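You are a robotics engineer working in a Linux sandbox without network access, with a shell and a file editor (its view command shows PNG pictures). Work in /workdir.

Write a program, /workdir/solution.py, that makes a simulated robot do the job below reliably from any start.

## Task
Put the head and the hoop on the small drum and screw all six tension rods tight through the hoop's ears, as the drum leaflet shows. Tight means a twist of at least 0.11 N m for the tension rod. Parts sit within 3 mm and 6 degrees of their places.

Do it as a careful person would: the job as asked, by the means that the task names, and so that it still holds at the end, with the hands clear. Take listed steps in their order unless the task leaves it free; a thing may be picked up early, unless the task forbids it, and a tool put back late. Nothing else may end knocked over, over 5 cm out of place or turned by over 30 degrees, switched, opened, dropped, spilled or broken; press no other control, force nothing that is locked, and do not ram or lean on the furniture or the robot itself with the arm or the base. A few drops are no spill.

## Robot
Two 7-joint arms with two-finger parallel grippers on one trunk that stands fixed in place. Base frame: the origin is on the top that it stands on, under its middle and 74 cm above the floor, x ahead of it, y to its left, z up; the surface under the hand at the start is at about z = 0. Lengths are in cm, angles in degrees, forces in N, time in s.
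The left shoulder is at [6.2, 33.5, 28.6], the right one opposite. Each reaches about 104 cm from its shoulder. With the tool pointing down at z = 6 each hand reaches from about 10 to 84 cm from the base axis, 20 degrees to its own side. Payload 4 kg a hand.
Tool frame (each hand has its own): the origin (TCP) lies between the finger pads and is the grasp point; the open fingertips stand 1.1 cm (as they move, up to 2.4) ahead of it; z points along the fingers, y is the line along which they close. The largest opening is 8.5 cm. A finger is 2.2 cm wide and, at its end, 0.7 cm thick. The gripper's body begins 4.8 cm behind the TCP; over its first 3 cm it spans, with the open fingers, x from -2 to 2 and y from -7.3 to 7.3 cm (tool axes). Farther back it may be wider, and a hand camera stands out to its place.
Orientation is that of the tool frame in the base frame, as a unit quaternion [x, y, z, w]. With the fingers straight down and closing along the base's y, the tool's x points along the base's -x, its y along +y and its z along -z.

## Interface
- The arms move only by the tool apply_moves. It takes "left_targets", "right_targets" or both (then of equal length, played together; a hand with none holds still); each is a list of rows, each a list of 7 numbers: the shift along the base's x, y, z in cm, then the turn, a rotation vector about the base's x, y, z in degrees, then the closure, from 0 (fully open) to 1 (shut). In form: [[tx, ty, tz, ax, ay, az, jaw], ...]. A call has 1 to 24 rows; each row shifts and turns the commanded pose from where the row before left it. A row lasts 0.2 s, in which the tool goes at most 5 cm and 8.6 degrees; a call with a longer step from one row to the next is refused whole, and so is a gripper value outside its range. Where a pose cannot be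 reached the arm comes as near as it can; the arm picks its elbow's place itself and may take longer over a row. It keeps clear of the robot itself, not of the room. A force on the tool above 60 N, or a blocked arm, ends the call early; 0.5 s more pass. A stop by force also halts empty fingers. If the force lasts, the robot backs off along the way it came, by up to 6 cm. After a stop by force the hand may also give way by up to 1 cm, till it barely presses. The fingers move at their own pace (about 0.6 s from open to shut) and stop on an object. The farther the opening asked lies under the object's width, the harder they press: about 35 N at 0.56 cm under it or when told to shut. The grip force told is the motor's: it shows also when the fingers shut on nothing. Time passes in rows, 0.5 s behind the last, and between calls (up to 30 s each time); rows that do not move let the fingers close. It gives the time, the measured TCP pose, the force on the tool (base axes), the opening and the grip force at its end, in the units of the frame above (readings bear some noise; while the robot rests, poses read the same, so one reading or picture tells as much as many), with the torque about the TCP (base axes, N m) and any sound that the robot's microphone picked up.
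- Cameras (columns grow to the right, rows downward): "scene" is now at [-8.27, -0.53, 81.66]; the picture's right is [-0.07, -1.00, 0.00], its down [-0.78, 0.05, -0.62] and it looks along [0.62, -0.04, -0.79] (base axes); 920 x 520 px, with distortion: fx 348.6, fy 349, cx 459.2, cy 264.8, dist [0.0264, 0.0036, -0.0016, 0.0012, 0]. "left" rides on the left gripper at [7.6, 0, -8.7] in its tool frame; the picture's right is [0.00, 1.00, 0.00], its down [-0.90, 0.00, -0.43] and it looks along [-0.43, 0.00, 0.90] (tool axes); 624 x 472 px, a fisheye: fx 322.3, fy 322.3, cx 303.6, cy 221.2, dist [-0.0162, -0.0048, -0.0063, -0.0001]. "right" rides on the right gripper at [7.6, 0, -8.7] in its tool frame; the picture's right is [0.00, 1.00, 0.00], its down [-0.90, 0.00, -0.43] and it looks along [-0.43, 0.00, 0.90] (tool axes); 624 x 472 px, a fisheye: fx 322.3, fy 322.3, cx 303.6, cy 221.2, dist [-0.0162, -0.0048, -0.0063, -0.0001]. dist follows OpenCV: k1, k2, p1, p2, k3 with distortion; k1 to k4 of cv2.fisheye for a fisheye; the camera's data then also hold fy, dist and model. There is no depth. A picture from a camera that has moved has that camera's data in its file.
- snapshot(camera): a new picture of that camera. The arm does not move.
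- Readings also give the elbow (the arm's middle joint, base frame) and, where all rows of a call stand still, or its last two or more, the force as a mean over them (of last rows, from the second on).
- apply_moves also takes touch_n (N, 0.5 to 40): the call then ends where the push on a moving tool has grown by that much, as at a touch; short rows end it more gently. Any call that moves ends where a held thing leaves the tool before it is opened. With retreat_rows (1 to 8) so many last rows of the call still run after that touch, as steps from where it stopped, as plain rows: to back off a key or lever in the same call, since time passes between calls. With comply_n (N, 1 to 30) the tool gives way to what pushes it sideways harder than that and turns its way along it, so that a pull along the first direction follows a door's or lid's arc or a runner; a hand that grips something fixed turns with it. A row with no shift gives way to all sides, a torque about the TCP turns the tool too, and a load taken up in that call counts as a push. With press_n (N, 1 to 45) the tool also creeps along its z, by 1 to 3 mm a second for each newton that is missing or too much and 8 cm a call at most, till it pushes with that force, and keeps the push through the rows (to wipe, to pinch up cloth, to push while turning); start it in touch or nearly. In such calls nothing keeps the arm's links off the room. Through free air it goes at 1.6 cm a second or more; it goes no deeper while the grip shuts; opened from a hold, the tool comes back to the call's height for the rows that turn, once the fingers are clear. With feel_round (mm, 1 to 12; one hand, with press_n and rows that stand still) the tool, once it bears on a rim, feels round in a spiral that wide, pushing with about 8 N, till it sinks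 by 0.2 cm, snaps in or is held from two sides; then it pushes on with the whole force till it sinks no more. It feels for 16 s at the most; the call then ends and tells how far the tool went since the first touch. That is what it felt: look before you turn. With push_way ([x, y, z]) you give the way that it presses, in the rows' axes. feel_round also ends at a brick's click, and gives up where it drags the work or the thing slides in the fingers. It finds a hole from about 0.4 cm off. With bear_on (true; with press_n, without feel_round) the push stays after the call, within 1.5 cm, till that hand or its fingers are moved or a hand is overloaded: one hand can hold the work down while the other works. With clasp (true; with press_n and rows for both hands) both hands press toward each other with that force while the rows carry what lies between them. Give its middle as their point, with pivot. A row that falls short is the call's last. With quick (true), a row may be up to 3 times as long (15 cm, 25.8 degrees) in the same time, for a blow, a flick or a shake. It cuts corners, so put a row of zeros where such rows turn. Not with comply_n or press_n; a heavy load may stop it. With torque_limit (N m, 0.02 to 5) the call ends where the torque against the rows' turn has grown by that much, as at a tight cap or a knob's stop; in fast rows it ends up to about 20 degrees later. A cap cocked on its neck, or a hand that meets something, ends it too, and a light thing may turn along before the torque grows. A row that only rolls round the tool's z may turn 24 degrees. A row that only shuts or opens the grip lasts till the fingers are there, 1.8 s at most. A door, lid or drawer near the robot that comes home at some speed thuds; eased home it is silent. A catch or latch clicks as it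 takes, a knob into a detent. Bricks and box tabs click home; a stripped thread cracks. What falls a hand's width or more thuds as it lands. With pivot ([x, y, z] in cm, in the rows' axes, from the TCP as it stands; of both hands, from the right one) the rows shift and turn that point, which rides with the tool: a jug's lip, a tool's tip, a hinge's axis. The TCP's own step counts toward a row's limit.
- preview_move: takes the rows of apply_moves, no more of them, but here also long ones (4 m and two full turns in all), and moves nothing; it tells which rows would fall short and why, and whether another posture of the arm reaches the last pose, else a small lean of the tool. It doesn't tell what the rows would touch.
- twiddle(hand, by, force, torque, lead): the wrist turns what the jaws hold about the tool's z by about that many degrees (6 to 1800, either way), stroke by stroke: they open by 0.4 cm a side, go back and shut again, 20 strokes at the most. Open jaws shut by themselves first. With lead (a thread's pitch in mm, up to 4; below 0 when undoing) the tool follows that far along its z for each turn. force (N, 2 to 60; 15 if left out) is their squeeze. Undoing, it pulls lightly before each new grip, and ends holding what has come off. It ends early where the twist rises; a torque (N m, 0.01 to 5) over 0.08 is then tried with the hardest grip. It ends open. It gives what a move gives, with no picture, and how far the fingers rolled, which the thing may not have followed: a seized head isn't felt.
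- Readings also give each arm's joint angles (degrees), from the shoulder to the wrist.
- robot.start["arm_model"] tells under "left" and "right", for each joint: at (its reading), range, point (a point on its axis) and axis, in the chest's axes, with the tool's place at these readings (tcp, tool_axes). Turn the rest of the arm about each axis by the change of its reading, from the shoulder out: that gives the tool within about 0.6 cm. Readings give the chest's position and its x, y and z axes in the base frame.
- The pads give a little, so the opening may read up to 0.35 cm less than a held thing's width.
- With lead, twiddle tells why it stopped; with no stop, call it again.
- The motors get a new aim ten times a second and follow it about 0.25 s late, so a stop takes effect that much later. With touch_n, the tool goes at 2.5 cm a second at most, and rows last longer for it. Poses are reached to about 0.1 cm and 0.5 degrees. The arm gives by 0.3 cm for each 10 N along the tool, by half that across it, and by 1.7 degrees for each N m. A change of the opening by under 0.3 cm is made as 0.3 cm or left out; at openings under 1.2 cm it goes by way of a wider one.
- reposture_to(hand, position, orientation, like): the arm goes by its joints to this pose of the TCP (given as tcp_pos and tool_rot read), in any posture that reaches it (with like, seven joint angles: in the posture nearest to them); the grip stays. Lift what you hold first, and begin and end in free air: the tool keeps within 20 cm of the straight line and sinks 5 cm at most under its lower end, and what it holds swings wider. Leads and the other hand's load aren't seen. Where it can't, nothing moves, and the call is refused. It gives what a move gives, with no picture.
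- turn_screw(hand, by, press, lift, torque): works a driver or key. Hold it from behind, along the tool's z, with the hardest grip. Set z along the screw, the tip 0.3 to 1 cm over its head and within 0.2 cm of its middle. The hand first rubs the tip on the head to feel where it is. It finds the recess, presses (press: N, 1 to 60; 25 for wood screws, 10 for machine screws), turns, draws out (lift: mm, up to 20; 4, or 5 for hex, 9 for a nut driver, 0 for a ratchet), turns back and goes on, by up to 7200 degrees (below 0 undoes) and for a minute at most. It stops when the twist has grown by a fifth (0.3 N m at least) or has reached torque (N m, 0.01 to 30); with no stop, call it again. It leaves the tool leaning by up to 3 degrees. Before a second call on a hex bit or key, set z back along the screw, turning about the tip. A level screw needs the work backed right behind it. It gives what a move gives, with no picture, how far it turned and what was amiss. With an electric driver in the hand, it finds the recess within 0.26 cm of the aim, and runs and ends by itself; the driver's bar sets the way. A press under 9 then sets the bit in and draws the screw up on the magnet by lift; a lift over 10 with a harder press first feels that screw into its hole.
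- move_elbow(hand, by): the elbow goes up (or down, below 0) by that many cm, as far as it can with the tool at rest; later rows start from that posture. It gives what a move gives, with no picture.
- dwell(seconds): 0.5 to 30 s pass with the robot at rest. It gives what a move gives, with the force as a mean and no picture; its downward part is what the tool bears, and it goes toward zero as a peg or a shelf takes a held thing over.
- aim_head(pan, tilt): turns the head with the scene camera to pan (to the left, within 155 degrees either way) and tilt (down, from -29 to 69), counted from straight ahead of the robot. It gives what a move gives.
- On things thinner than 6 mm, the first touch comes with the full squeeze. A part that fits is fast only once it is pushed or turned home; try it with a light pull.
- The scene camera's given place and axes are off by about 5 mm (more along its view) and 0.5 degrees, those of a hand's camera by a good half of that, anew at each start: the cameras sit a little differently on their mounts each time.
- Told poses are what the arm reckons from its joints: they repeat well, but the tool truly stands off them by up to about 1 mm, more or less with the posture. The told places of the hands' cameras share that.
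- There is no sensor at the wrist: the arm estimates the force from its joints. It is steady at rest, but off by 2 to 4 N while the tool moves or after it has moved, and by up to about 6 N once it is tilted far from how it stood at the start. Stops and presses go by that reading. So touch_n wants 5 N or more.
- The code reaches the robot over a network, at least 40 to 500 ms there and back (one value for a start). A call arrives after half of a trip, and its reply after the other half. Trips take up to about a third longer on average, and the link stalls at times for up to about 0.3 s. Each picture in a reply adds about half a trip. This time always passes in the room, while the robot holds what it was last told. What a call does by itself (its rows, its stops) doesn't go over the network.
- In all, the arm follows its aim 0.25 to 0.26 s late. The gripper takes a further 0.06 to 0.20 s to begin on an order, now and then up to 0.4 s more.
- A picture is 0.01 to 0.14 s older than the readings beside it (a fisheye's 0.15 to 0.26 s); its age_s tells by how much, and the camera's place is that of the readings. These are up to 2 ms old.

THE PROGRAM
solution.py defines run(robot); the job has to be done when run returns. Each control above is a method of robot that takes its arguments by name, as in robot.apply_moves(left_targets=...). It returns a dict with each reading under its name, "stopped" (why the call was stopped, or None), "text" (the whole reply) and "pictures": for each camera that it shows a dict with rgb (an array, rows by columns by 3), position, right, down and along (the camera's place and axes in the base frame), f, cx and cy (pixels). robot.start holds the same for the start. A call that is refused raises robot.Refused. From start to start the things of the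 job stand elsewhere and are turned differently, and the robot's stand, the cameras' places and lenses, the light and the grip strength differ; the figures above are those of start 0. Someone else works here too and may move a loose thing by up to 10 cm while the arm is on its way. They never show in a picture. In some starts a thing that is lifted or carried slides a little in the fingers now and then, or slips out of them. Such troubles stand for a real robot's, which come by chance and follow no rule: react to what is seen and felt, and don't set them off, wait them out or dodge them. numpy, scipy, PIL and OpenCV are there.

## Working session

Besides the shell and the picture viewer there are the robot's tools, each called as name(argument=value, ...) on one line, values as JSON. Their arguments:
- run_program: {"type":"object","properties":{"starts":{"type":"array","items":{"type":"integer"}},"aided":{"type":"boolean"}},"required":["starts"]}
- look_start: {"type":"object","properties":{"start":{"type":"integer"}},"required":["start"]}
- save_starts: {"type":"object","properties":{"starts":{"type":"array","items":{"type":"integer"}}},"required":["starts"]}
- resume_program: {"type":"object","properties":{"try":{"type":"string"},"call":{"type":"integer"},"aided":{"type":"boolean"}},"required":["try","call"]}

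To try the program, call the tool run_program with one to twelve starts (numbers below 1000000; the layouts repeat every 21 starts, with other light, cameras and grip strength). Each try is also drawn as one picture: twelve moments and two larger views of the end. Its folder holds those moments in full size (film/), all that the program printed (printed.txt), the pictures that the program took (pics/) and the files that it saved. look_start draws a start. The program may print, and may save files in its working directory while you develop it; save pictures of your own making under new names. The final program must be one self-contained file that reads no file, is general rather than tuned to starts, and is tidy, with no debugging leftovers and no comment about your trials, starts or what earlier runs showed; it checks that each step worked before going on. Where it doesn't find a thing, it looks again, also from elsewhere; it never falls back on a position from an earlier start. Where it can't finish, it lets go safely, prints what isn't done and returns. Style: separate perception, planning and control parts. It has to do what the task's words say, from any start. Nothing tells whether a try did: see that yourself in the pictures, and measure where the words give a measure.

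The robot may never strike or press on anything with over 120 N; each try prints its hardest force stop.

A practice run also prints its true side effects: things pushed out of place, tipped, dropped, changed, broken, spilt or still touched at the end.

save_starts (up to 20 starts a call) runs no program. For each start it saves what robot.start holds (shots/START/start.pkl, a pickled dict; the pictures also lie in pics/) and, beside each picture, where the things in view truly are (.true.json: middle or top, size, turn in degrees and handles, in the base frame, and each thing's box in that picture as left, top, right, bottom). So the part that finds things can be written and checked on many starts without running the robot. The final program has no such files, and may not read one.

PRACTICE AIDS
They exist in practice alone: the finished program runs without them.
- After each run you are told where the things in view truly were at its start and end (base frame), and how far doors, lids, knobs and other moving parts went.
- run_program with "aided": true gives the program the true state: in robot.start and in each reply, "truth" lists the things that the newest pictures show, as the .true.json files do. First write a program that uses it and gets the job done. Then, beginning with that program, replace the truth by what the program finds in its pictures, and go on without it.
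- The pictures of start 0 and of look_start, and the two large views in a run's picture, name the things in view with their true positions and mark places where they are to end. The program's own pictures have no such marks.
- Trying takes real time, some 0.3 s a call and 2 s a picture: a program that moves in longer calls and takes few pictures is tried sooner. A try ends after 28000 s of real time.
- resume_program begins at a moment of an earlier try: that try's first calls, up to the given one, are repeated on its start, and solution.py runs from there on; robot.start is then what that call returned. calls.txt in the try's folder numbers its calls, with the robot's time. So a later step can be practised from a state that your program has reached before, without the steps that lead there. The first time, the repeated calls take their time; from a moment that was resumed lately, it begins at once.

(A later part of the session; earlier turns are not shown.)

```bash
cd /workdir; sed -n 1,380p src/p4_control.py
```

```text
# ---------------------------------------------------------------- control: the arms

class Mishap(Exception):
    """A step has gone wrong and has to be tried anew."""


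def expect(condition, trouble):
    if not condition:
        raise Mishap(trouble)


class Hands:
    """Takes the hands from pose to pose and reads their senses."""

    def __init__(self, robot):
        self.robot, self.reading = robot, robot.start
        self.mounts = {side: np.zeros(6) for side in SIDES}
        self.aim, self.sent = {}, {}
        for side in SIDES:
            self._aim_where_it_is(side, Pose(np.zeros(3), 0.0))

    def place(self, side):
        return np.array(self.reading[side + "_tcp_pos"], float)

    def width(self, side):
        return self.reading[side + "_gripper_width"]

    def twist(self, side):
        return self.reading[side + "_ft_torque"][2]

    def _aim_where_it_is(self, side, near):
        self.sent[side] = self.place(side), Rotation.from_quat(self.reading[side + "_tool_rot"])
        self.aim[side] = near.moved_to(*self.sent[side])

    def _rows(self, side, poses, roll_only):
        """Rows for these poses and the pose that they add up to; each row makes up for the last one's rounding."""
        (place, attitude), rows = self.sent[side], []
        for pose in poses:
            shift = np.round(pose.place - place, 2)
            spin = np.round((pose.attitude * attitude.inv()).as_rotvec(degrees=True), 2)
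            if roll_only:
                shift[:] = spin[:2] = 0
            rows.append([*shift.tolist(), *spin.tolist(), 1 - pose.opening / OPEN])
            place, attitude = place + shift, Rotation.from_rotvec(spin, degrees=True) * attitude
        return rows, (place, attitude)

    def move(self, *legs, step=4.0, turn=8.0, **options):
        """Goes through the legs. Gives the reason why the move was stopped, or None."""
        poses = path(self.aim, legs, step, turn)
        for first in range(0, len(next(iter(poses.values()))), 24):
            batch = {side: way[first:first + 24] for side, way in poses.items()}
            plans = {side: self._rows(side, way, roll_only=turn > 8.6) for side, way in batch.items()}
            self.reading = self.robot.apply_moves(**{side + "_targets": plans[side][0] for side in plans}, **options)
            stopped = self.reading["stopped"]
            for side, way in batch.items():
                if not stopped:
                    self.aim[side], self.sent[side] = way[-1], plans[side][1]
                elif "on the row's line" in stopped:
                    self.aim[side] = nearest_on([self.aim[side], *way], self.place(side))
                    self.sent[side] = self.aim[side].place, self.aim[side].attitude
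                else:
                    self._aim_where_it_is(side, way[len(way) // 2])
            if stopped:
                return stopped
        return None

    def go(self, *legs, **pace):
        stopped = self.move(*legs, **pace)
        expect(not stopped, stopped)
        for side in legs[-1]:
            expect(np.linalg.norm(self.aim[side].place - self.place(side)) < 1.0, "a hand fell short of its aim")

    def travel(self, goals):
        self.go(*over_the_top(self.aim, goals))

    def feel(self, *legs, step=0.5, force=6.0):
        """Goes through the legs, but stops at a touch. Tells whether there was one."""
        stopped = self.move(*legs, step=step, touch_n=force)
        expect(not stopped or "as was asked" in stopped, stopped)
        return bool(stopped)

    def seek_hole(self, side):
        """Presses the held thing down lightly and feels round until it sinks."""
        self.reading = self.robot.apply_moves(**{side + "_targets": [[0, 0, 0, 0, 0, 0, 1]]}, press_n=8, feel_round=3)
        self._aim_where_it_is(side, self.aim[side])

    def set_opening(self, side, opening):
        self.go({side: self.aim[side].opened(opening)})

    def take_posture(self, side, pose):
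        """Goes to a pose by the joints, to end with the elbow up. Tells whether the arm could."""
        try:
            self.reading = self.robot.reposture_to(hand=side, position=pose.place.tolist(), like=posture_for(side, pose),
                                                   orientation=pose.attitude.as_quat().tolist())
        except self.robot.Refused:
            return False
        self._aim_where_it_is(side, pose)
        return True

    def trim(self, side):
        """A hand in free air shows where the arm is truly aiming; the next rows make up for half of the miss."""
        place, attitude = self.sent[side]
        miss = (Rotation.from_quat(self.reading[side + "_tool_rot"]) * attitude.inv()).as_rotvec()
        self.sent[side] = (place + self.place(side)) / 2, Rotation.from_rotvec(miss / 2) * attitude

    def look(self, side, loaded=False):
        """A picture taken at rest."""
        self.reading = self.robot.dwell(seconds=0.5)
        if not loaded:
            self.trim(side)
        picture = self.robot.snapshot(camera=side)["pictures"][side]
        return View(picture, side, self.place(side), self.mounts[side], self.width(side))


# ---------------------------------------------------------------- control: looking around

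class Bench:
    """Where the parts of the drum were last seen, and the moves by which things are found."""

    def __init__(self, hands):
        self.hands = hands
        self.shell = self.head = self.hoop = None
        self.filled = set()     # the lugs that have a rod in them

    def with_grip(self, side, pose):
        """A hand that is shut stays shut."""
        return pose if self.hands.aim[side].opening else pose.opened(0.0)

    def park(self, *sides):
        self.hands.travel({side: self.with_grip(side, park_pose(side, self.shell)) for side in sides})

    def approach(self, side, pose):
        """Takes one hand to a pose, after the other one has made way."""
        other = OTHER[side]
        if gap(self.hands.aim[other].place, park_pose(other, self.shell).place) > 2.0:
            self.park(other)
        self.hands.travel({side: pose})

    def overviews(self, first):
        """Pictures of the work top, from one place after the other."""
        sides = sorted(SIDES, key=lambda side: side != first)
        places = {side: ([park_pose(side, self.shell)] if self.shell else []) + survey_poses(side) for side in sides}
        for poses in zip(*places.values()):
            self.hands.travel({side: self.with_grip(side, pose) for side, pose in zip(sides, poses)})
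            yield from map(self.hands.look, sides)

    def find(self, name, finder, side):
        for view in self.overviews(side):
            found = finder(view)
            if found:
                return found
        raise Mishap(f"no {name} is to be seen")

    def drum(self):
        """The head and the rods on the drum, which hide parts of the hoop and the shell."""
        return [self.head] + [Part(ROD, on_lug_circle(self.hoop, angle, ROD_SEATED_Z), cross_axis(self.shell))
                              for angle in self.filled]

    def look_down(self, side):
        self.approach(side, self.with_grip(side, look_pose(self.shell.place, SIGN[side] * 120, 22.0)))
        return self.hands.look(side)

    def note_drum(self, hoop):
        """The head and the shell have moved along with the hoop."""
        turn = Rotation.from_euler("z", wrap(hoop.yaw - self.hoop.yaw, 60.0), degrees=True)
        pivot, goal = at_height(self.hoop.place, 0), at_height(hoop.place, 0)
        self.shell, self.head, self.hoop = (part.carried(pivot, turn, goal) for part in (self.shell, self.head, self.hoop))

    def find_drum(self, side):
        """Finds the drum with its hoop anew, and gives a view of it from above."""
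        self.note_drum(self.find("drum", find_drum, side))
        view = self.look_down(side)
        hoop = follow(view, self.hoop, 0.8, 0.6, 5.0, 3.0, self.drum())
        expect(hoop.is_seen(), "the drum is not where it was seen")
        self.note_drum(hoop)
        expect(abs(hoop.place[2] - HOOP_SEATED_Z) < 0.4 and hoop.lean < 2.5, "the hoop has left its seat")
        return view

    def rod_in_lug(self, view, angle):
        """The rod that this view shows in that lug, if any."""
        tip = on_lug_circle(self.hoop, angle, (LUG_MOUTH_Z + ROD_SEATED_Z) / 2)
        if any(gap(view.on_level(spot, tip[2] + 5.6), tip) < 1.5 for spot in brass_spots(view)):
            return upright_rod(view, tip, 0.4, [self.hoop, self.head])
        return None


# ---------------------------------------------------------------- control: the steps of the job

class Step:
    """A piece of the job that can be tried again after a mishap."""

    def __init__(self, bench):
        self.bench, self.hands = bench, bench.hands

    def rise(self):
        low = {side: aim.at(CLEAR_Z) for side, aim in self.hands.aim.items() if aim.place[2] < CLEAR_Z}
        if low:
            self.hands.go(low, step=2.0)

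    def recover(self):
        """Brings the hands into a state from which the step can begin anew."""
        self.rise()

    def give_up(self):
        """Leaves nothing in the hands."""


class TakePosture(Step):
    name = "bringing the arms into their working posture"

    def run(self):
        waiting = list(SIDES)
        for side, k in [(side, k) for k in (0, 1, 0, 2) for side in SIDES]:
            if side in waiting and self.hands.take_posture(side, survey_poses(side)[k]):
                waiting.remove(side)
        expect(not waiting, "an arm cannot get there")


class MeasureShell(Step):
    """Both cameras see the shell from three sides, which fixes its place and their own."""
    name = "finding the shell"

    def run(self):
        hands, bench = self.hands, self.bench
        for mount in hands.mounts.values():
            mount[:] = 0
        bench.shell = bench.find("shell", partial(find_ring, shape=SHELL, heights=[RIM_Z]), "left").at(RIM_Z)
        shells, fingers = [], []
        for side in SIDES:
            for yaw, height in ((270, 20.0), (170, 28.0), (70, 22.0)):
                bench.approach(side, look_pose(bench.shell.place, SIGN[side] * yaw, height))
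                view = hands.look(side)
                shells.append((view, follow(view, bench.shell, 1.4, 1.2, 3.0, 0.5)))
                expect(shells[-1][1].is_seen(), "the shell is not where it was seen")
                fingers.append((view, find_fingers(view)))
        bench.shell, misfit = calibrate(shells, [(view, fit) for view, fit in fingers if fit.is_seen(0.35)])
        expect(misfit < 3.0, "the pictures of the shell disagree")


class PutHeadOn(Step):
    """The head is too wide for one gripper, so both hands cradle it by its ring."""
    name = "putting the head on"
    LOOSE, NEAR, FIRM = 1.5, 0.3, -0.3
    CARRY_Z = 14.4

    def __init__(self, bench):
        super().__init__(bench)
        self.axis = None        # the direction from the right hand to the left
        self.top = None         # where the hands are to have the head's top
        self.home = None        # where they can let go of it

    def run(self):
        self.pick_up()
        self.set_on_shell()
        self.check()

    def cradle_at(self, top, slack):
        self.top = top
        return cradle(top, self.axis, slack)

    def measure(self, guess, trouble):
        """The head's top as both hands see it, and the left hand's view."""
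        views = [self.hands.look(side, loaded=True) for side in SIDES]
        fits = [follow(view, Part(HEAD, guess), 1.0, 0.8, lean=4.0) for view in views]
        expect(all(fit.is_seen() for fit in fits) and gap(*(fit.place for fit in fits)) < 0.6, trouble)
        return np.mean([fit.place for fit in fits], axis=0), views[0]

    def pick_up(self):
        hands = self.hands
        heights = [HEAD_STAND_Z, HEAD_SEATED_Z, FELT_Z + HEAD_HEIGHT]
        top = self.bench.find("head", partial(find_ring, shape=HEAD, heights=heights), "right").place
        self.axis = cross_axis(self.bench.shell)
        above = cradle(at_height(top, CLEAR_Z + 4.0), self.axis, self.LOOSE)
        self.bench.park(*SIDES)
        hands.take_posture("right", above["right"])     # keeps the outer elbow in, away from what stands in the room
        hands.travel(cradle(top + 7 * UP, self.axis, self.LOOSE))
        top, _ = self.measure(top, "the head is not where it was seen")
        expect(not hands.feel(self.cradle_at(top, self.LOOSE), force=10), "something is in the way beside the head")
        self.home = top
        hands.go(self.cradle_at(top, self.NEAR), step=0.6)
        hands.go(self.cradle_at(top, self.FIRM), step=0.15)
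        hands.go(self.cradle_at(top + UP, self.FIRM), step=0.3)
        hands.go(self.cradle_at(at_height(top, self.CARRY_Z), self.FIRM), step=1.0)
        self.measure(self.top, "the head has not come up with the hands")

    def set_on_shell(self):
        hands, bench = self.hands, self.bench
        beside = at_height(bench.shell.place - 8 * unit(self.axis), self.CARRY_Z)
        hands.go(self.cradle_at(beside, self.FIRM), step=1.2)
        top, view = self.measure(beside, "the head has left the hands")
        shell = follow(view, bench.shell, 1.0, turn=3.0, scene=[Part(HEAD, top)])
        expect(shell.is_seen(), "the shell is not where it was seen")
        if gap(shell.place, bench.shell.place) > 0.3:
            bench.shell = shell
        over = at_height(bench.shell.place, self.CARRY_Z)
        hands.go(self.cradle_at(over, self.FIRM), step=1.2)
        top, _ = self.measure(over, "the head has left the hands")
        seat = at_height(over, HEAD_SEATED_Z) + over - top
        hands.go(self.cradle_at(seat + 1.9 * UP, self.FIRM), step=0.8)
        self.home = seat
        hands.go(self.cradle_at(seat, self.FIRM), step=0.2)
        self.release()

    def release(self):
        apart = (self.LOOSE - self.FIRM) * unit(self.axis)
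        self.hands.go({side: aim.shifted(SIGN[side] * apart) for side, aim in self.hands.aim.items()}, step=0.4)
        self.home = None
        self.rise()

    def check(self):
        bench = self.bench
        bench.park("right")
        self.hands.take_posture("right", park_pose("right", bench.shell))
        view = bench.look_down("left")
        head = follow(view, Part(HEAD, at_height(bench.shell.place, HEAD_SEATED_Z)), 1.0, 1.0, lean=5.0)
        expect(head.is_seen(), "the head is not on the shell")
        shell = follow(view, bench.shell, 0.5, turn=2.0, scene=[head.at(HEAD_SEATED_Z)])
        if shell.is_seen() and gap(shell.place, bench.shell.place) > 0.15:
            bench.shell = shell
        expect(abs(head.place[2] - HEAD_SEATED_Z) < 0.3 and head.lean < 2.0
               and gap(head.place, bench.shell.place) < 0.3, "the head does not sit well")
        bench.head = head.at(HEAD_SEATED_Z)

    def recover(self):
        if self.home is not None:
            if gap(self.top, self.home) > 1.0:
                for place in (self.top, self.home):
                    self.hands.go(self.cradle_at(at_height(place, self.CARRY_Z), self.FIRM), step=1.2)
            self.hands.feel(self.cradle_at(self.home, self.FIRM), force=10)
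            self.release()
        self.rise()


class PutHoopOn(Step):
    """One hand pinches the hoop's wall."""
    name = "putting the hoop on"
    CARRY_Z = 16.6

    def __init__(self, bench):
        super().__init__(bench)
        self.side = "left"
        self.home = None        # where the hand can let go of the hoop
        self.held = None        # the hoop as it was last seen, and the hand's aim at that time

    def run(self):
        self.pick_up()
        self.set_on_head()
        self.check()

    def pick_up(self):
        hands, shell = self.hands, self.bench.shell
        heights = [FELT_Z + HOOP_HEIGHT, HOOP_SEATED_Z]
        hoop = self.bench.find("hoop", partial(find_ring, shape=HOOP, heights=heights), "left")
        side = self.side = "left" if hoop.place[1] > shell.place[1] - 5 else "right"
        self.bench.approach(side, look_pose(hoop.place, SIGN[side] * 90, 22.0))
        hoop = follow(hands.look(side), hoop, 1.0, 0.6, 4.0, 2.0)
        expect(hoop.is_seen(), "the hoop is not where it was seen")
        hands.travel({side: hoop_pinch(side, hoop, shell).shifted(4 * UP)})
        hoop = follow(hands.look(side), hoop, 0.4, 0.2, 2.0, 1.0)
        expect(hoop.is_seen(0.4), "the hoop is not where it was seen")
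        pinch = hoop_pinch(side, hoop, shell)
        if gap(hoop.place, shell.place) < 2 * HEAD_RADIUS:
            pinch = pinch.shifted(0.55 * UP)
        expect(not hands.feel({side: pinch.shifted(3 * UP)}, {side: pinch}, force=10), "the fingers met something")
        self.home = pinch.opened(0.0)
        self.held = hoop, self.home
        hands.go({side: self.home})
        expect(0.15 < hands.width(side) < 0.7, "the fingers have missed the hoop")
        if hoop.place[2] < LUG_TOP_Z and gap(hoop.place, shell.place) < 21.5:
            away = unit(bearing(hoop.place - shell.place)) * (21.5 - gap(hoop.place, shell.place))
            self.home = self.home.shifted(away)
            hands.go({side: self.home.shifted(0.3 * UP)}, step=0.8)
        hands.go({side: self.home.shifted((self.CARRY_Z - hoop.place[2]) * UP)}, step=1.5)

    def measure(self):
        """Sees how the hoop hangs in the fingers now. Gives the view."""
        view, aim, (hoop, then) = self.hands.look(self.side), self.hands.aim[self.side], self.held
        hoop = find_held_hoop(view, hoop.carried(then.place, aim.attitude * then.attitude.inv(), aim.place))
```

```bash
cd /workdir; sed -n 380,710p src/p4_control.py
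```

```text
        hoop = find_held_hoop(view, hoop.carried(then.place, aim.attitude * then.attitude.inv(), aim.place))
        expect(hoop.is_seen(0.4) and self.hands.width(self.side) > 0.15, "the hoop has slipped")
        self.held = hoop, aim
        return view

    def level_at(self, place):
        """The aim that holds the hoop level at this place, with its ears in line with the lugs."""
        hoop, aim = self.held
        aim = carrying(aim, hoop, Part(HOOP, place, hoop.yaw + wrap(self.bench.shell.yaw - hoop.yaw, 60.0)))
        expect(np.hypot(aim.lean, aim.roll) < 22, "the hoop droops too much")
        return {self.side: aim}

    def set_on_head(self):
        hands, bench = self.hands, self.bench
        self.measure()
        hands.go(self.level_at(at_height(self.held[0].place, self.CARRY_Z)), step=1.5, turn=4.0)
        for height, step in ((self.CARRY_Z, 2.0), (HOOP_SEATED_Z + 1.5, 1.0)):
            hands.go(self.level_at(at_height(bench.head.place, height)), step=step, turn=4.0)
            view = self.measure()
            head = follow(view, bench.head, 0.6, scene=[self.held[0]])
            expect(head.is_seen(), "the head is not where it was seen")
            bench.head = head
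        hands.go(self.level_at(at_height(bench.head.place, HOOP_SEATED_Z + 1.2)), step=0.5, turn=2.0)
        seated = self.level_at(at_height(bench.head.place, HOOP_SEATED_Z))[self.side]
        self.home = seated.at(max(seated.place[2], HEAD_SEATED_Z + fingertip(0) + 0.12))
        hands.feel({self.side: self.home}, step=0.25)
        self.release()

    def release(self):
        self.hands.set_opening(self.side, 3.0)
        self.home = None
        self.rise()

    def check(self):
        bench = self.bench
        view = bench.look_down(self.side)
        hoop = follow(view, Part(HOOP, at_height(bench.head.place, HOOP_SEATED_Z), bench.shell.yaw), 0.8, 1.0, 4.0, 4.0)
        expect(hoop.is_seen(), "the hoop is not on the drum")
        head = follow(view, bench.head, 0.6, scene=[hoop])
        expect(abs(hoop.place[2] - HOOP_SEATED_Z) < 0.3 and hoop.lean < 2.0 and gap(hoop.place, head.place) < 0.3
               and abs(hoop.yaw - bench.shell.yaw) < 1.5, "the hoop does not sit well")
        bench.hoop, bench.head = hoop.at(HOOP_SEATED_Z), head

    def recover(self):
        if self.home is not None:
            self.hands.go({self.side: self.home.at(self.hands.aim[self.side].place[2])}, step=2.0)
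            self.hands.feel({self.side: self.home})
            self.release()
        self.rise()


class FitRod(Step):
    """Takes a rod from the rack, sets it through an ear into the lug and screws it tight."""

    def __init__(self, bench, number, side, angle):
        super().__init__(bench)
        self.name = f"screwing in rod {number}"
        self.number, self.side, self.angle = number, side, angle
        self.begun = False
        self.home = None        # the place in the rack of the held rod's tip
        self.grip = None        # the held rod's tip in the tool frame
        self.wing = None        # the grasp on the rod once it is in the lug
        self.turned = 0.0
        self.free = []          # readings of the twist and the opening while the rod runs free

    def run(self):
        standing = self.begun and self.look_again()
        self.begun = True
        if standing:
            self.take_wing(standing)
        else:
            if self.grip is None:
                self.pick_up()
            self.set_in()
        self.bench.filled.add(self.angle)
        twist = self.screw_in()
        self.rise()
        print(f"Rod {self.number} is tight: it has borne {twist:.2f} N m.")

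    def look_again(self):
        """Finds the drum anew. Gives the rod that stands in this lug already, if any."""
        view = self.bench.find_drum(self.side)
        return self.bench.rod_in_lug(view, self.angle) if self.grip is None else None

    def pinch(self, pose):
        """Comes down on a wing and shuts the fingers."""
        hands, side = self.hands, self.side
        hands.go({side: pose.shifted(3 * UP)}, step=2.0)
        expect(not hands.feel({side: pose}, force=10), "the fingers met something")
        self.shut()

    def shut(self):
        self.hands.set_opening(self.side, 0.0)
        expect(0.6 < self.hands.width(self.side) < 1.0, "the fingers have missed the wing")

    def pick_up(self):
        hands, bench = self.hands, self.bench
        rods = bench.find("rod", partial(find_racked_rods, drum=bench.shell), self.side)
        rod = min(rods, key=lambda rod: gap(rod.place, bench.shell.place + [0, SIGN[self.side] * 12, 0]))
        side = self.side = "left" if rod.place[1] > bench.shell.place[1] else "right"
        bench.approach(side, look_pose(rod.place + ROD_LENGTH * UP, SIGN[side] * 180, 14.0, 15.0, 3.0))
        rod = upright_rod(hands.look(side), rod.place, 0.6, [RACK_TOP])
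        expect(rod.is_seen(), "the rod is not where it was seen")
        self.pinch(rod_pinch(side, rod))
        self.home, self.grip = rod.place, (hands.place(side)[2] - ROD_RACKED_Z) * UP
        hands.go({side: hands.aim[side].shifted(4 * UP)}, step=1.0)

    def measure(self, view):
        """Sees how the rod hangs in the fingers now."""
        rod = find_held_rod(view, self.grip)
        expect(self.hands.width(self.side) > 0.5 and rod.is_seen(0.4), "the rod has slipped")
        grip = view.tool.inv().apply(rod.place - view.tcp)
        if np.linalg.norm(grip - self.grip) > 0.18:
            self.grip = grip
        return rod

    def tip_at(self, point, **attitude):
        aim = replace(self.hands.aim[self.side], **attitude)
        return {self.side: replace(aim, place=point - aim.attitude.apply(self.grip))}

    def tip_height(self):
        return self.hands.place(self.side)[2] - self.grip[2]

    def see_drum(self, view, shift, turn, *scene):
        hoop = follow(view, self.bench.hoop, shift, turn=turn, scene=[*scene, *self.bench.drum()])
        expect(hoop.is_seen(0.4), "the drum is not where it was seen")
        self.bench.note_drum(hoop)

    def ear(self):
        return on_lug_circle(self.bench.hoop, self.angle, EAR_Z)

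    def set_in(self):
        hands, bench, side = self.hands, self.bench, self.side
        bench.approach(side, lug_look_pose(side, bench.shell, self.angle))
        view = hands.look(side)
        rod = self.measure(view)
        self.see_drum(view, 1.0, 6.0, rod)
        shell = follow(view, Part(SHELL, at_height(bench.hoop.place, RIM_Z), bench.hoop.yaw), 0.2, turn=1.5,
                       scene=[rod, bench.hoop, *bench.drum()])
        if shell.found("lug", "bore") > 0.3:
            bench.shell = shell
        hands.go(self.tip_at(self.ear() + 3 * UP, yaw=insertion_yaw(side, bench.shell)), step=2.0)
        hands.feel(self.tip_at(self.ear() + 0.8 * UP))
        view = hands.look(side)
        self.see_drum(view, 0.3, 1.0, self.measure(view))
        self.through_ear()
        self.into_lug()

    def through_ear(self):
        hands, side = self.hands, self.side
        for _ in range(3):
            hands.feel(self.tip_at(self.ear() + 0.4 * UP), self.tip_at(self.ear() - 0.8 * UP), step=0.3)
            if self.tip_height() < EAR_Z - 0.45:
                return
            view = hands.look(side, loaded=True)
            rod = follow(view, held_rod(view, [*self.grip[:2], view.tcp[2] - EAR_Z]), 0.3)
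            expect(rod.is_seen(0.4), "the rod has slipped")
            self.grip = view.tool.inv().apply(rod.place - view.tcp)
            self.see_drum(view, 0.3, 1.0, rod)
            hands.go({side: hands.aim[side].shifted(0.6 * UP)})
        raise Mishap("the rod does not go through the ear")

    def into_lug(self):
        hands, side = self.hands, self.side
        mouth = on_lug_circle(self.bench.shell, self.angle, LUG_MOUTH_Z)
        for force in (6.0, 8.0):
            points = [point for point in (mouth + 0.8 * UP, mouth - 0.6 * UP) if point[2] < self.tip_height()]
            if self.tip_height() > LUG_MOUTH_Z + 0.15:
                hands.feel(*map(self.tip_at, points), step=0.3, force=force)
        expect(hands.width(side) > 0.5, "the rod has slipped")
        expect(self.tip_height() < LUG_TOP_Z + 0.3, "the rod sticks in the ear")
        aim = hands.aim[side]
        self.wing = Pose(at_height(aim.place + aim.attitude.apply(self.grip), LUG_MOUTH_Z + ROD_GRIP), aim.yaw, opening=0.0)
        self.grip, self.turned = None, 0.0

    def take_wing(self, rod):
        """Takes hold again of a rod that stands in its lug."""
        pose = rod_pinch(self.side, rod.at(LUG_MOUTH_Z), ROD_OPENING)
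        self.bench.approach(self.side, pose.shifted(3 * UP))
        self.pinch(pose)
        if self.angle not in self.bench.filled or self.turned > THREAD_TURN + 180:
            self.hands.seek_hole(self.side)
        self.wing = pose.opened(0.0)
        self.turned = min(self.turned, THREAD_TURN)

    def regrip(self):
        """Takes a new grip half a turn back."""
        hands, side = self.hands, self.side
        back = replace(self.wing, yaw=hands.aim[side].yaw, opening=ROD_OPENING)
        hands.set_opening(side, ROD_OPENING)
        hands.go({side: back})
        hands.go({side: replace(back, yaw=back.yaw + 180)}, turn=12.0)
        hands.trim(side)
        self.shut()

    def turn(self, by, pace, **guard):
        """Turns the rod on by so much, or as far as the wrist goes. Tells whether a rising twist stopped it."""
        hands, side = self.hands, self.side
        if hands.aim[side].yaw - 1.0 < STROKE_END[side]:
            self.regrip()
        start = replace(hands.aim[side], lean=0.0, roll=0.0)
        if start.angles.tolist() != hands.aim[side].angles.tolist():
            hands.go({side: start})
        stopped = hands.move({side: replace(start, yaw=max(start.yaw - by, STROKE_END[side]))}, turn=pace, **guard)
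        self.turned += start.yaw - hands.aim[side].yaw
        expect(not stopped or "torque grew" in stopped, stopped)
        return bool(stopped)

    def strain(self):
        return np.array([self.hands.twist(self.side), self.hands.width(self.side)])

    def is_seated(self):
        """The reading of the twist wanders, but a rod on its seat also pries the fingers apart with its wing."""
        twist, pried = self.strain() - np.median(self.free, axis=0)
        return twist > TIGHT_TWIST and twist + 5.5 * pried > 0.6

    def let_go(self):
        """Opens the fingers. Gives the twist of which that has relieved the wrist."""
        loaded = self.hands.twist(self.side)
        self.hands.set_opening(self.side, ROD_OPENING)
        return loaded - self.hands.twist(self.side)

    def screw_in(self):
        """Fast strokes up to where the seat is due, then single degrees. Gives the twist that the rod has borne."""
        self.free.append(self.strain())
        while self.turned < 2 * THREAD_TURN:
            short = THREAD_TURN - self.turned
            if short > 14:
                if not self.turn(short - 12, 12.0, torque_limit=0.35):
                    self.free.append(self.strain())
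                    continue
            elif short > 1:
                self.turn(short - 0.5, 1.5, torque_limit=0.4)
            elif short < -10:
                self.turn(20.0, 2.0, torque_limit=0.3)
            for _ in range(4):
                if self.is_seated():
                    twist = self.let_go()
                    if twist > TIGHT_TWIST + TWIST_WANDER:
                        return twist
                    self.shut()
                self.turn(1.0, 1.0)
        raise Mishap("the rod does not come tight")

    def recover(self):
        hands, side = self.hands, self.side
        if self.grip is not None:
            in_ear = gap(hands.place(side), self.ear()) < 1.0 and self.tip_height() < EAR_Z - 0.45
            if in_ear or hands.width(side) < 0.5:
                self.grip = None
        if self.grip is None:
            hands.set_opening(side, ROD_OPENING)
        self.rise()

    def give_up(self):
        """Puts a rod that is still in the fingers back into its rack."""
        hands, side = self.hands, self.side
        if self.grip is not None:
            hands.travel({side: Pose(at_height(self.home, 15.0), SIGN[side] * 180, opening=0.0)})
            hands.feel(self.tip_at(at_height(self.home, RACK_TOP_Z + 0.8)), self.tip_at(self.home))
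            if self.tip_height() > RACK_TOP_Z - 0.5:
                hands.seek_hole(side)
            self.grip = None
            self.recover()


class Inspect(Step):
    """Sees that the hoop is on its seat and that each lug has its rod."""
    name = "checking the finished drum"

    def run(self):
        bench = self.bench
        unseen = set(bench.filled)
        for side in SIDES:
            view = bench.find_drum(side)
            unseen = {angle for angle in unseen if not bench.rod_in_lug(view, angle)}
            if not unseen:
                return
        raise Mishap("not every rod is to be seen in its lug")


class Withdraw(Step):
    name = "taking the hands clear"

    def run(self):
        self.rise()
        self.hands.go({side: aim.opened(OPEN) for side, aim in self.hands.aim.items()})
        if self.bench.shell:
            self.bench.park(*SIDES)


def succeeds(step, action):
    try:
        action()
    except (Mishap, step.hands.robot.Refused) as trouble:
        print(f"Trouble while {step.name}: {trouble}")
        return False
    return True


def attempt(step, tries=5):
    """Runs a step until it has worked. Tells whether it has."""
    for _ in range(tries):
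        if succeeds(step, step.run):
            return True
        for _ in range(3):
            if succeeds(step, step.recover):
                break
    succeeds(step, step.give_up)
    return False


def assemble(bench):
    """Does the job in the leaflet's order. Gives the names of the steps that are left undone."""
    steps = [kind(bench) for kind in (TakePosture, MeasureShell, PutHeadOn, PutHoopOn)]
    for k, step in enumerate(steps):
        if not attempt(step):
            return [step.name for step in steps[k:]] + ["screwing in the six rods"]
    steps = [FitRod(bench, k + 1, side, angle) for k, (side, angle) in enumerate(rod_order(bench.shell))]
    return [step.name for step in (*steps, Inspect(bench)) if not attempt(step)]


def run(robot):
    bench = Bench(Hands(robot))
    undone = assemble(bench)
    if not attempt(Withdraw(bench)):
        undone.append(Withdraw.name)
    print("Not done: " + "; ".join(undone) if undone else "The drum is assembled.")
```

```bash
cd /workdir; cat dev/wrap.py dev/x_key.py dev/x_1.py dev/ed.py dev/elbow.py; cat dev/mock.py
```

```text
# ================================================================ development only
import pickle as _pk, sys as _sys, time as _time, json as _json
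_LOG = open('log.txt', 'a', buffering=1)
np.set_printoptions(precision=2, suppress=True, linewidth=250)
def log(*a): print(*a, file=_LOG)
_state = dict(n=0, truth=[], t=0)
def _where():
    f, names = _sys._getframe(2), []
    while f:
        n = f.f_code.co_name
        if 'self' in f.f_locals and isinstance(f.f_locals['self'], (Step, Bench)): names.append(n if n != 'run' else type(f.f_locals['self']).__name__)
        f = f.f_back
    return '.'.join(names[::-1])
class _Robot:
    def __init__(s, robot): s._r = robot; s.start = robot.start; s.Refused = robot.Refused; s.known = set(robot.start) | {'truth', 'pictures'}
    def __getattr__(s, name):
        def call(**k):
            try: r = getattr(s._r, name)(**k)
            except s.Refused as e: log('REFUSED', name, _where(), e); raise
            if 'time_s' in r: _state['t'] = r['time_s']
            if name == 'snapshot': _state['truth'] = r.get('truth') or []; _state['pic'] = r['pictures'][k['camera']]
            elif name != 'dwell':
                hs = [h for h in SIDES if h + '_targets' in k or k.get('hand') == h]
                o = {a: b for a, b in k.items() if not a.endswith('_targets') and a not in ('position', 'orientation', 'like', 'hand')}
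                for h in hs:
                    y, l, ro = (Rotation.from_quat(r[h + '_tool_rot']) * DOWN.inv()).as_euler('ZYX', degrees=True)
                    log('%7.1f' % r['time_s'], _where(), h, len(k.get(h + '_targets', ())), o or '', 'P', r[h + '_tcp_pos'], 'A %.1f %.1f %.1f' % (y, l, ro), 'F', r[h + '_force'], 'T', r[h + '_ft_torque'], 'w', r[h + '_gripper_width'], 'J7', r[h + '_joint angles'][6], 'E', np.round(r[h + '_elbow']).tolist())
                if r['stopped']: log('    STOP', r['stopped'])
                extra = [l for l in r['text'].split('\n') if l.strip() and l.split(':')[0] not in s.known and 'stopped' not in l and 'allow a turn' not in l and 'mean force' not in l]
                if extra: log('    TEXT', str(extra)[:400])
            return r
        return call
_look = Hands.look
def _look2(self, side, **k):
    v = _look(self, side, **k); _state['n'] += 1; v.truth = _state['truth']; v.number = _state['n']; tag = _where()
    _pk.dump(dict(picture=_state['pic'], side=side, tcp=v.tcp, mount=v.mount.copy(), opening=self.width(side), truth=v.truth, tag=tag), open('%03d_%s_%s.pkl' % (v.number, tag, side), 'wb'))
    log('%7.1f' % _state['t'], 'LOOK', v.number, tag, side, v.tcp)
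    return v
Hands.look = _look2
_NAMES = {id(SHELL): 'shell', id(HEAD): 'head', id(HOOP): 'hoop', id(ROD): 'rod', id(FINGERS): 'fingers'}
def _err(view, p):
    n = _NAMES[id(p.shape)]; ts = [t for t in getattr(view, 'truth', []) if n in t['name']]
    if not ts: return ''
    c = p.to_base(np.array([0, 0, dict(shell=-4.25, head=-0.7, hoop=-1.05, rod=3.25)[n]]))
    t = min(ts, key=lambda t: np.linalg.norm(c - t['centre']))
    return 'ERR %s yaw %.1f tilt %s' % (c - t['centre'], 0 if n == 'head' else wrap(p.yaw - t['yaw'], 180 if n == 'rod' else 60), t.get('tilt'))
def _logfit(view, p, what):
    if p is None: log('    FIT', what, None); return
    log('    FIT', what, getattr(view, 'number', 0), _NAMES[id(p.shape)], p.pose, ' '.join('%s %d/%d' % (k, v[1], v[0]) for k, v in sorted(p.match.items())), _err(view, p))
_depth = [0]
def _spy(name):
    f = globals()[name]
    def g(view, *a, **k):
        _depth[0] += 1; t = _time.process_time()
        try: r = f(view, *a, **k)
        finally: _depth[0] -= 1
        if not _depth[0]:
            for p in (r if isinstance(r, list) else [r]): _logfit(view, p, name + ' %.1fs' % (_time.process_time() - t))
        return r
    globals()[name] = g
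for _n in ('follow', 'find_ring', 'find_drum', 'upright_rod', 'find_racked_rods', 'find_held_rod', 'find_held_hoop', 'find_fingers'): _spy(_n)
_cal = calibrate
def calibrate(s, f):
    r = _cal(s, f); log('    CAL', r[0].pose, 'misfit %.2f' % r[1], len(f), {v.side: v.mount for v, _ in s}, _err(s[0][0], r[0])); return r
_print = print
def print(*a, **k):
    if 'file' not in k: _print('%7.1f' % _state['t'], 'SAY', *a, file=_LOG)
    _print(*a, **k)
_run = run
def run(robot):
    _run(_Robot(robot))

_move = Hands.move
def _move2(self, *legs, **k):
    r = _move(self, *legs, **k)
    for h in legs[-1]: log('    OFF', h, self.place(h) - self.aim[h].place)
    return r
Hands.move = _move2

_KEYS = {3: [34.96, -13.87, 38.56], 8: [47.02, -27.21, 33.43], 5: [47.66, -26.12, 32.26], 17: [36.27, -28.31, 33.06], 9: [37.26, -26.92, 33.64], 2: [43.64, -14.47, 33.63], 11: [45.18, -30.2, 29.45], 13: [44.91, -30.59, 31.81], 6: [43.82, -49.27, 33.16], 14: [47.61, -43.85, 29.62], 19: [41.46, -19.9, 38.3], 7: [45.44, -44.04, 36.55], 0: [46.29, -28.52, 33.33], 10: [50.04, -45.66, 29.87], 18: [37.82, -26.2, 33.74], 15: [42.35, -34.08, 31.32], 12: [45.32, -30.07, 35.76], 4: [36.59, -27.96, 35.95], 1: [33.17, -31.7, 37.25]}
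_run2 = run
def run(robot):
    n = [k for k, v in _KEYS.items() if np.linalg.norm(np.subtract(v, robot.start['right_tcp_pos'])) < 0.05]
    if n and n[0] in EXPERIMENTS:
        log('EXPERIMENT', n[0], EXPERIMENTS[n[0]].__name__); EXPERIMENTS[n[0]]()
    _run2(robot)
def after(cls, name, action):
    """Calls action(self, count, *args) after each call of the method."""
    f, c = getattr(cls, name), [0]
    def g(self, *a, **k):
        r = f(self, *a, **k); c[0] += 1; action(self, c[0], *a); return r
    setattr(cls, name, g)
def before(cls, name, action):
    f, c = getattr(cls, name), [0]
    def g(self, *a, **k):
        c[0] += 1; action(self, c[0], *a); return f(self, *a, **k)
    setattr(cls, name, g)
def drop(step, what=''):
    log('SAY DROP', what, step.hands.place(step.side)); step.hands.set_opening(step.side, 2.0); step.hands.set_opening(step.side, 0.0)
def cross_side():
    global rod_order
    f = rod_order
    rod_order = lambda shell: [(OTHER[s], a) for s, a in f(shell)]
def lug_miss():
    def off(self, n):
        if n == 1:
            self.bench.shell = self.bench.shell.carried(np.zeros(3), Rotation.identity(), np.array([0.45, 0, 0]))
    before(FitRod, 'into_lug', off)
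    def off2(self, n):
        if n == 3: self.grip = self.grip + [0.35, 0, 0]
    before(FitRod, 'through_ear', off2)
def drop_rods():
    after(FitRod, 'pick_up', lambda s, n: n in (1, 2) and drop(s, 'over rack'))
    def mid(s, n):
        if n in (3, 4): s.bench.approach(s.side, lug_look_pose(s.side, s.bench.shell, s.angle)); drop(s, 'at lug look')
    before(FitRod, 'set_in', mid)
    before(FitRod, 'through_ear', lambda s, n: drop(s, 'over ear'))
def drop_hoop():
    after(PutHoopOn, 'pick_up', lambda s, n: n == 1 and drop(s, 'hoop lifted'))
    def second(s, n):
        if n == 3: drop(s, 'hoop over drum')
    before(PutHoopOn, 'measure', second)
    FitRod.run = lambda s: None
def drop_head():
    def let(s, n):
        if n == 1:
            log('SAY DROP head'); s.hands.go(s.cradle_at(s.top, 0.6), step=1.0); s.hands.go(s.cradle_at(s.top, s.FIRM), step=1.0)
    after(PutHeadOn, 'pick_up', let)
    FitRod.run = lambda s: None
EXPERIMENTS = {2: cross_side, 7: lug_miss, 0: drop_rods, 1: drop_rods, 3: drop_hoop, 5: drop_head}
def sub(p, pairs):
    s=open(p).read()
    for a,b in pairs:
        assert s.count(a)==1,(s.count(a),a)
        s=s.replace(a,b)
    open(p,'w').write(s)
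def between(p,a,b):
    s=open(p).read(); i=s.index(a); return s[i:s.index(b,i)]
P0,P1,P2,P3,P4=['/workdir/src/%s.py'%f for f in ('p0_head','p1_see','p2_find','p3_plan','p4_control')]
import re,sys,glob,collections
for run in sys.argv[1:]:
    L=open(run+'/log.txt').read().split('\n'); ty=[float(l.split('[')[1].split()[1]) for l in L if 'CAL' in l][0]
    w=collections.OrderedDict()
    for l in L:
        m=re.match(r'\s*[\d.]+ (\S+) right .* E \[(.*)\]',l)
        if m:
            e=eval(m[2]); k='.'.join(m[1].split('.')[:2])
            if k not in w or e[1]<w[k][1]: w[k]=e
    print(run[-11:],'tray y %.1f'%ty,' '.join('%s:%d,%d'%(k[-14:],e[0],e[1]) for k,e in w.items() if e[1]<-28))
"""Exercises the control flow with a kinematic robot and stubbed perception; injects random troubles."""
import sys,os,pickle,random,glob,io,contextlib,traceback
os.chdir('/tmp'); src=''.join(open('/workdir/src/%s.py'%f).read() for f in ('p0_head','p1_see','p2_find','p3_plan','p4_control'))
open('/tmp/mock_src.py','w').write(src); exec(compile(src,'/tmp/mock_src.py','exec'))
START=pickle.load(open('/workdir/shots/0/start.pkl','rb')); P=0
def bad(k=1): return random.random()<P*k
def good(p):
    p=copy.copy(p); ok=not bad(); p.match={t:(40,40 if ok else 0) for g in p.shape.proof for t in g}; return p
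def follow(view,guess,*a,**k):
    p=good(guess)
    if bad(): p.pose=p.pose+np.random.normal(0,1,6)*[.3,.3,.3,1,2,2]
    return p
def find_ring(view,shape,heights): return None if bad(5) else good(Part(shape,{id(SHELL):(50,-1.5,9.5),id(HEAD):(47,-27,5.2),id(HOOP):(47,random.choice([24,18]),3.1) if len(heights)>1 else (50,-1.5,11.1)}[id(shape)],30))
def find_drum(view): return find_ring(view,HOOP,[1])
def find_held_hoop(view,g): return follow(view,g)
def brass_spots(view): return [view.project(np.array([50,-1.5,12.2])+9.3*unit(a)) for a in range(30,390,60)] if not bad(10) else []
def find_racked_rods(view,drum): return [] if bad(5) else [good(Part(ROD,(63.8,SIGN[view.side]*20,1.4)))]
def find_lying_rods(view,*a): return [] if bad(5) else [good(lying_rod(np.array([58,SIGN[view.side]*14,1.5]),random.uniform(0,360)))]
def calibrate(s,f): return s[0][1],1.0
def grain_of(rgb,clear): return None
class Mock:
    class Refused(Exception): pass
    def __init__(s):
        s.start=START; s.pos={h:np.array(START[h+'_tcp_pos'],float) for h in SIDES}; s.rot={h:Rotation.from_quat(START[h+'_tool_rot']) for h in SIDES}; s.w={h:8.5 for h in SIDES}; s.swing=False; s.turned=0; s.calls=0; s.yaw={h:0 for h in SIDES}
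    def read(s,stopped=None):
        s.calls+=1; r=dict(stopped=stopped,text='',time_s=0)
        for h in SIDES: r.update({h+'_tcp_pos':s.pos[h].round(2).tolist(),h+'_tool_rot':s.rot[h].as_quat().tolist(),h+'_gripper_width':s.w[h],h+'_force':[0,0,0],h+'_ft_torque':[0,0,min(.7,max(0,s.turned-2160)*.3)*(s.w[h]<2)]})
        return r
    def move_elbow(s,hand,by): return s.read()
    def dwell(s,seconds): return s.read()
    def snapshot(s,camera):
        ax=CAMERA_AXES@s.rot[camera].as_matrix().T; d=dict(START['pictures'][camera]); d.update(right=ax[0],down=ax[1],along=ax[2],rgb=d['rgb'][:40,:40]); return dict(pictures={camera:d})
    def reposture_to(s,hand,position,orientation,like):
        if bad(3): raise s.Refused('no')
        s.pos[hand]=np.array(position); s.rot[hand]=Rotation.from_quat(orientation); s.yaw[hand]=SIGN[hand]*180+wrap((s.rot[hand]*DOWN.inv()).as_euler('ZYX',degrees=True)[0]-180); return s.read()
    def apply_moves(s,**k):
        hs=[h for h in SIDES if h+'_targets' in k]; n=len(k[hs[0]+'_targets']); assert 1<=n<=24 and all(len(k[h+'_targets'])==n for h in hs)
        import json; json.dumps(k)
        for i in range(n):
            for h in hs:
                r=np.array(k[h+'_targets'][i]); assert np.linalg.norm(r[:3])<=5 and 0<=r[6]<=1,r
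                a=np.linalg.norm(r[3:6]); assert a<=8.6 or (a<=24 and not r[:5].any()),r
                s.pos[h]=s.pos[h]+r[:3]; s.rot[h]=Rotation.from_rotvec(r[3:6],degrees=True)*s.rot[h]; s.yaw[h]+=r[5]
                assert -25<SIGN[h]*s.yaw[h]<310,(h,s.yaw[h]); assert s.pos[h][2]>1.5,s.pos[h]
                w=8.5*(1-r[6]); neardrum=gap(s.pos[h],(50,-1.5))<12
                if w<0.1 and s.w[h]>1: s.w[h]=0 if bad() else 0.35 if s.pos[h][2]<5 or 11.5<s.pos[h][2]<13 else 0.8
                elif w>0.1: s.w[h]=w
                if not neardrum: s.turned=0
                elif s.w[h]==0.8 and s.pos[h][2]<15.5:
                    s.turned-=r[5]; s.swing=s.turned>2162
                    if 'torque_limit' in k and s.turned>2161: return s.read('the torque grew by the amount asked')
                if 'touch_n' in k and s.w[h]==0.8 and neardrum and s.pos[h][2]<14.0: s.pos[h][2]=14; return s.read("the force on the tool changed by as much as was asked; on the row's line")
            if bad(0.01): return s.read('blocked')
            if 'touch_n' in k and bad(0.1): return s.read('the force on the tool changed by as much as was asked')
            if 'torque_limit' in k and bad(0.1): return s.read('the torque grew by the amount asked')
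        return s.read()
from collections import Counter
C=Counter()
for seed in range(int(sys.argv[1])):
    random.seed(seed); np.random.seed(seed); P=0 if seed==0 else random.choice([.01,.03,.1]); m=Mock(); out=io.StringIO()
    try:
        with contextlib.redirect_stdout(out): run(m)
    except Exception: print(seed,out.getvalue()); traceback.print_exc(); break
    if seed==0: print('calls',m.calls,out.getvalue())
    C.update(l[:110] for l in out.getvalue().split('\n') if l)
    if any(w<1 for w in m.w.values()): C['ENDED SHUT']+=1
for k,v in C.most_common(int(sys.argv[2]) if len(sys.argv)>2 else 12): print(v,k)
```

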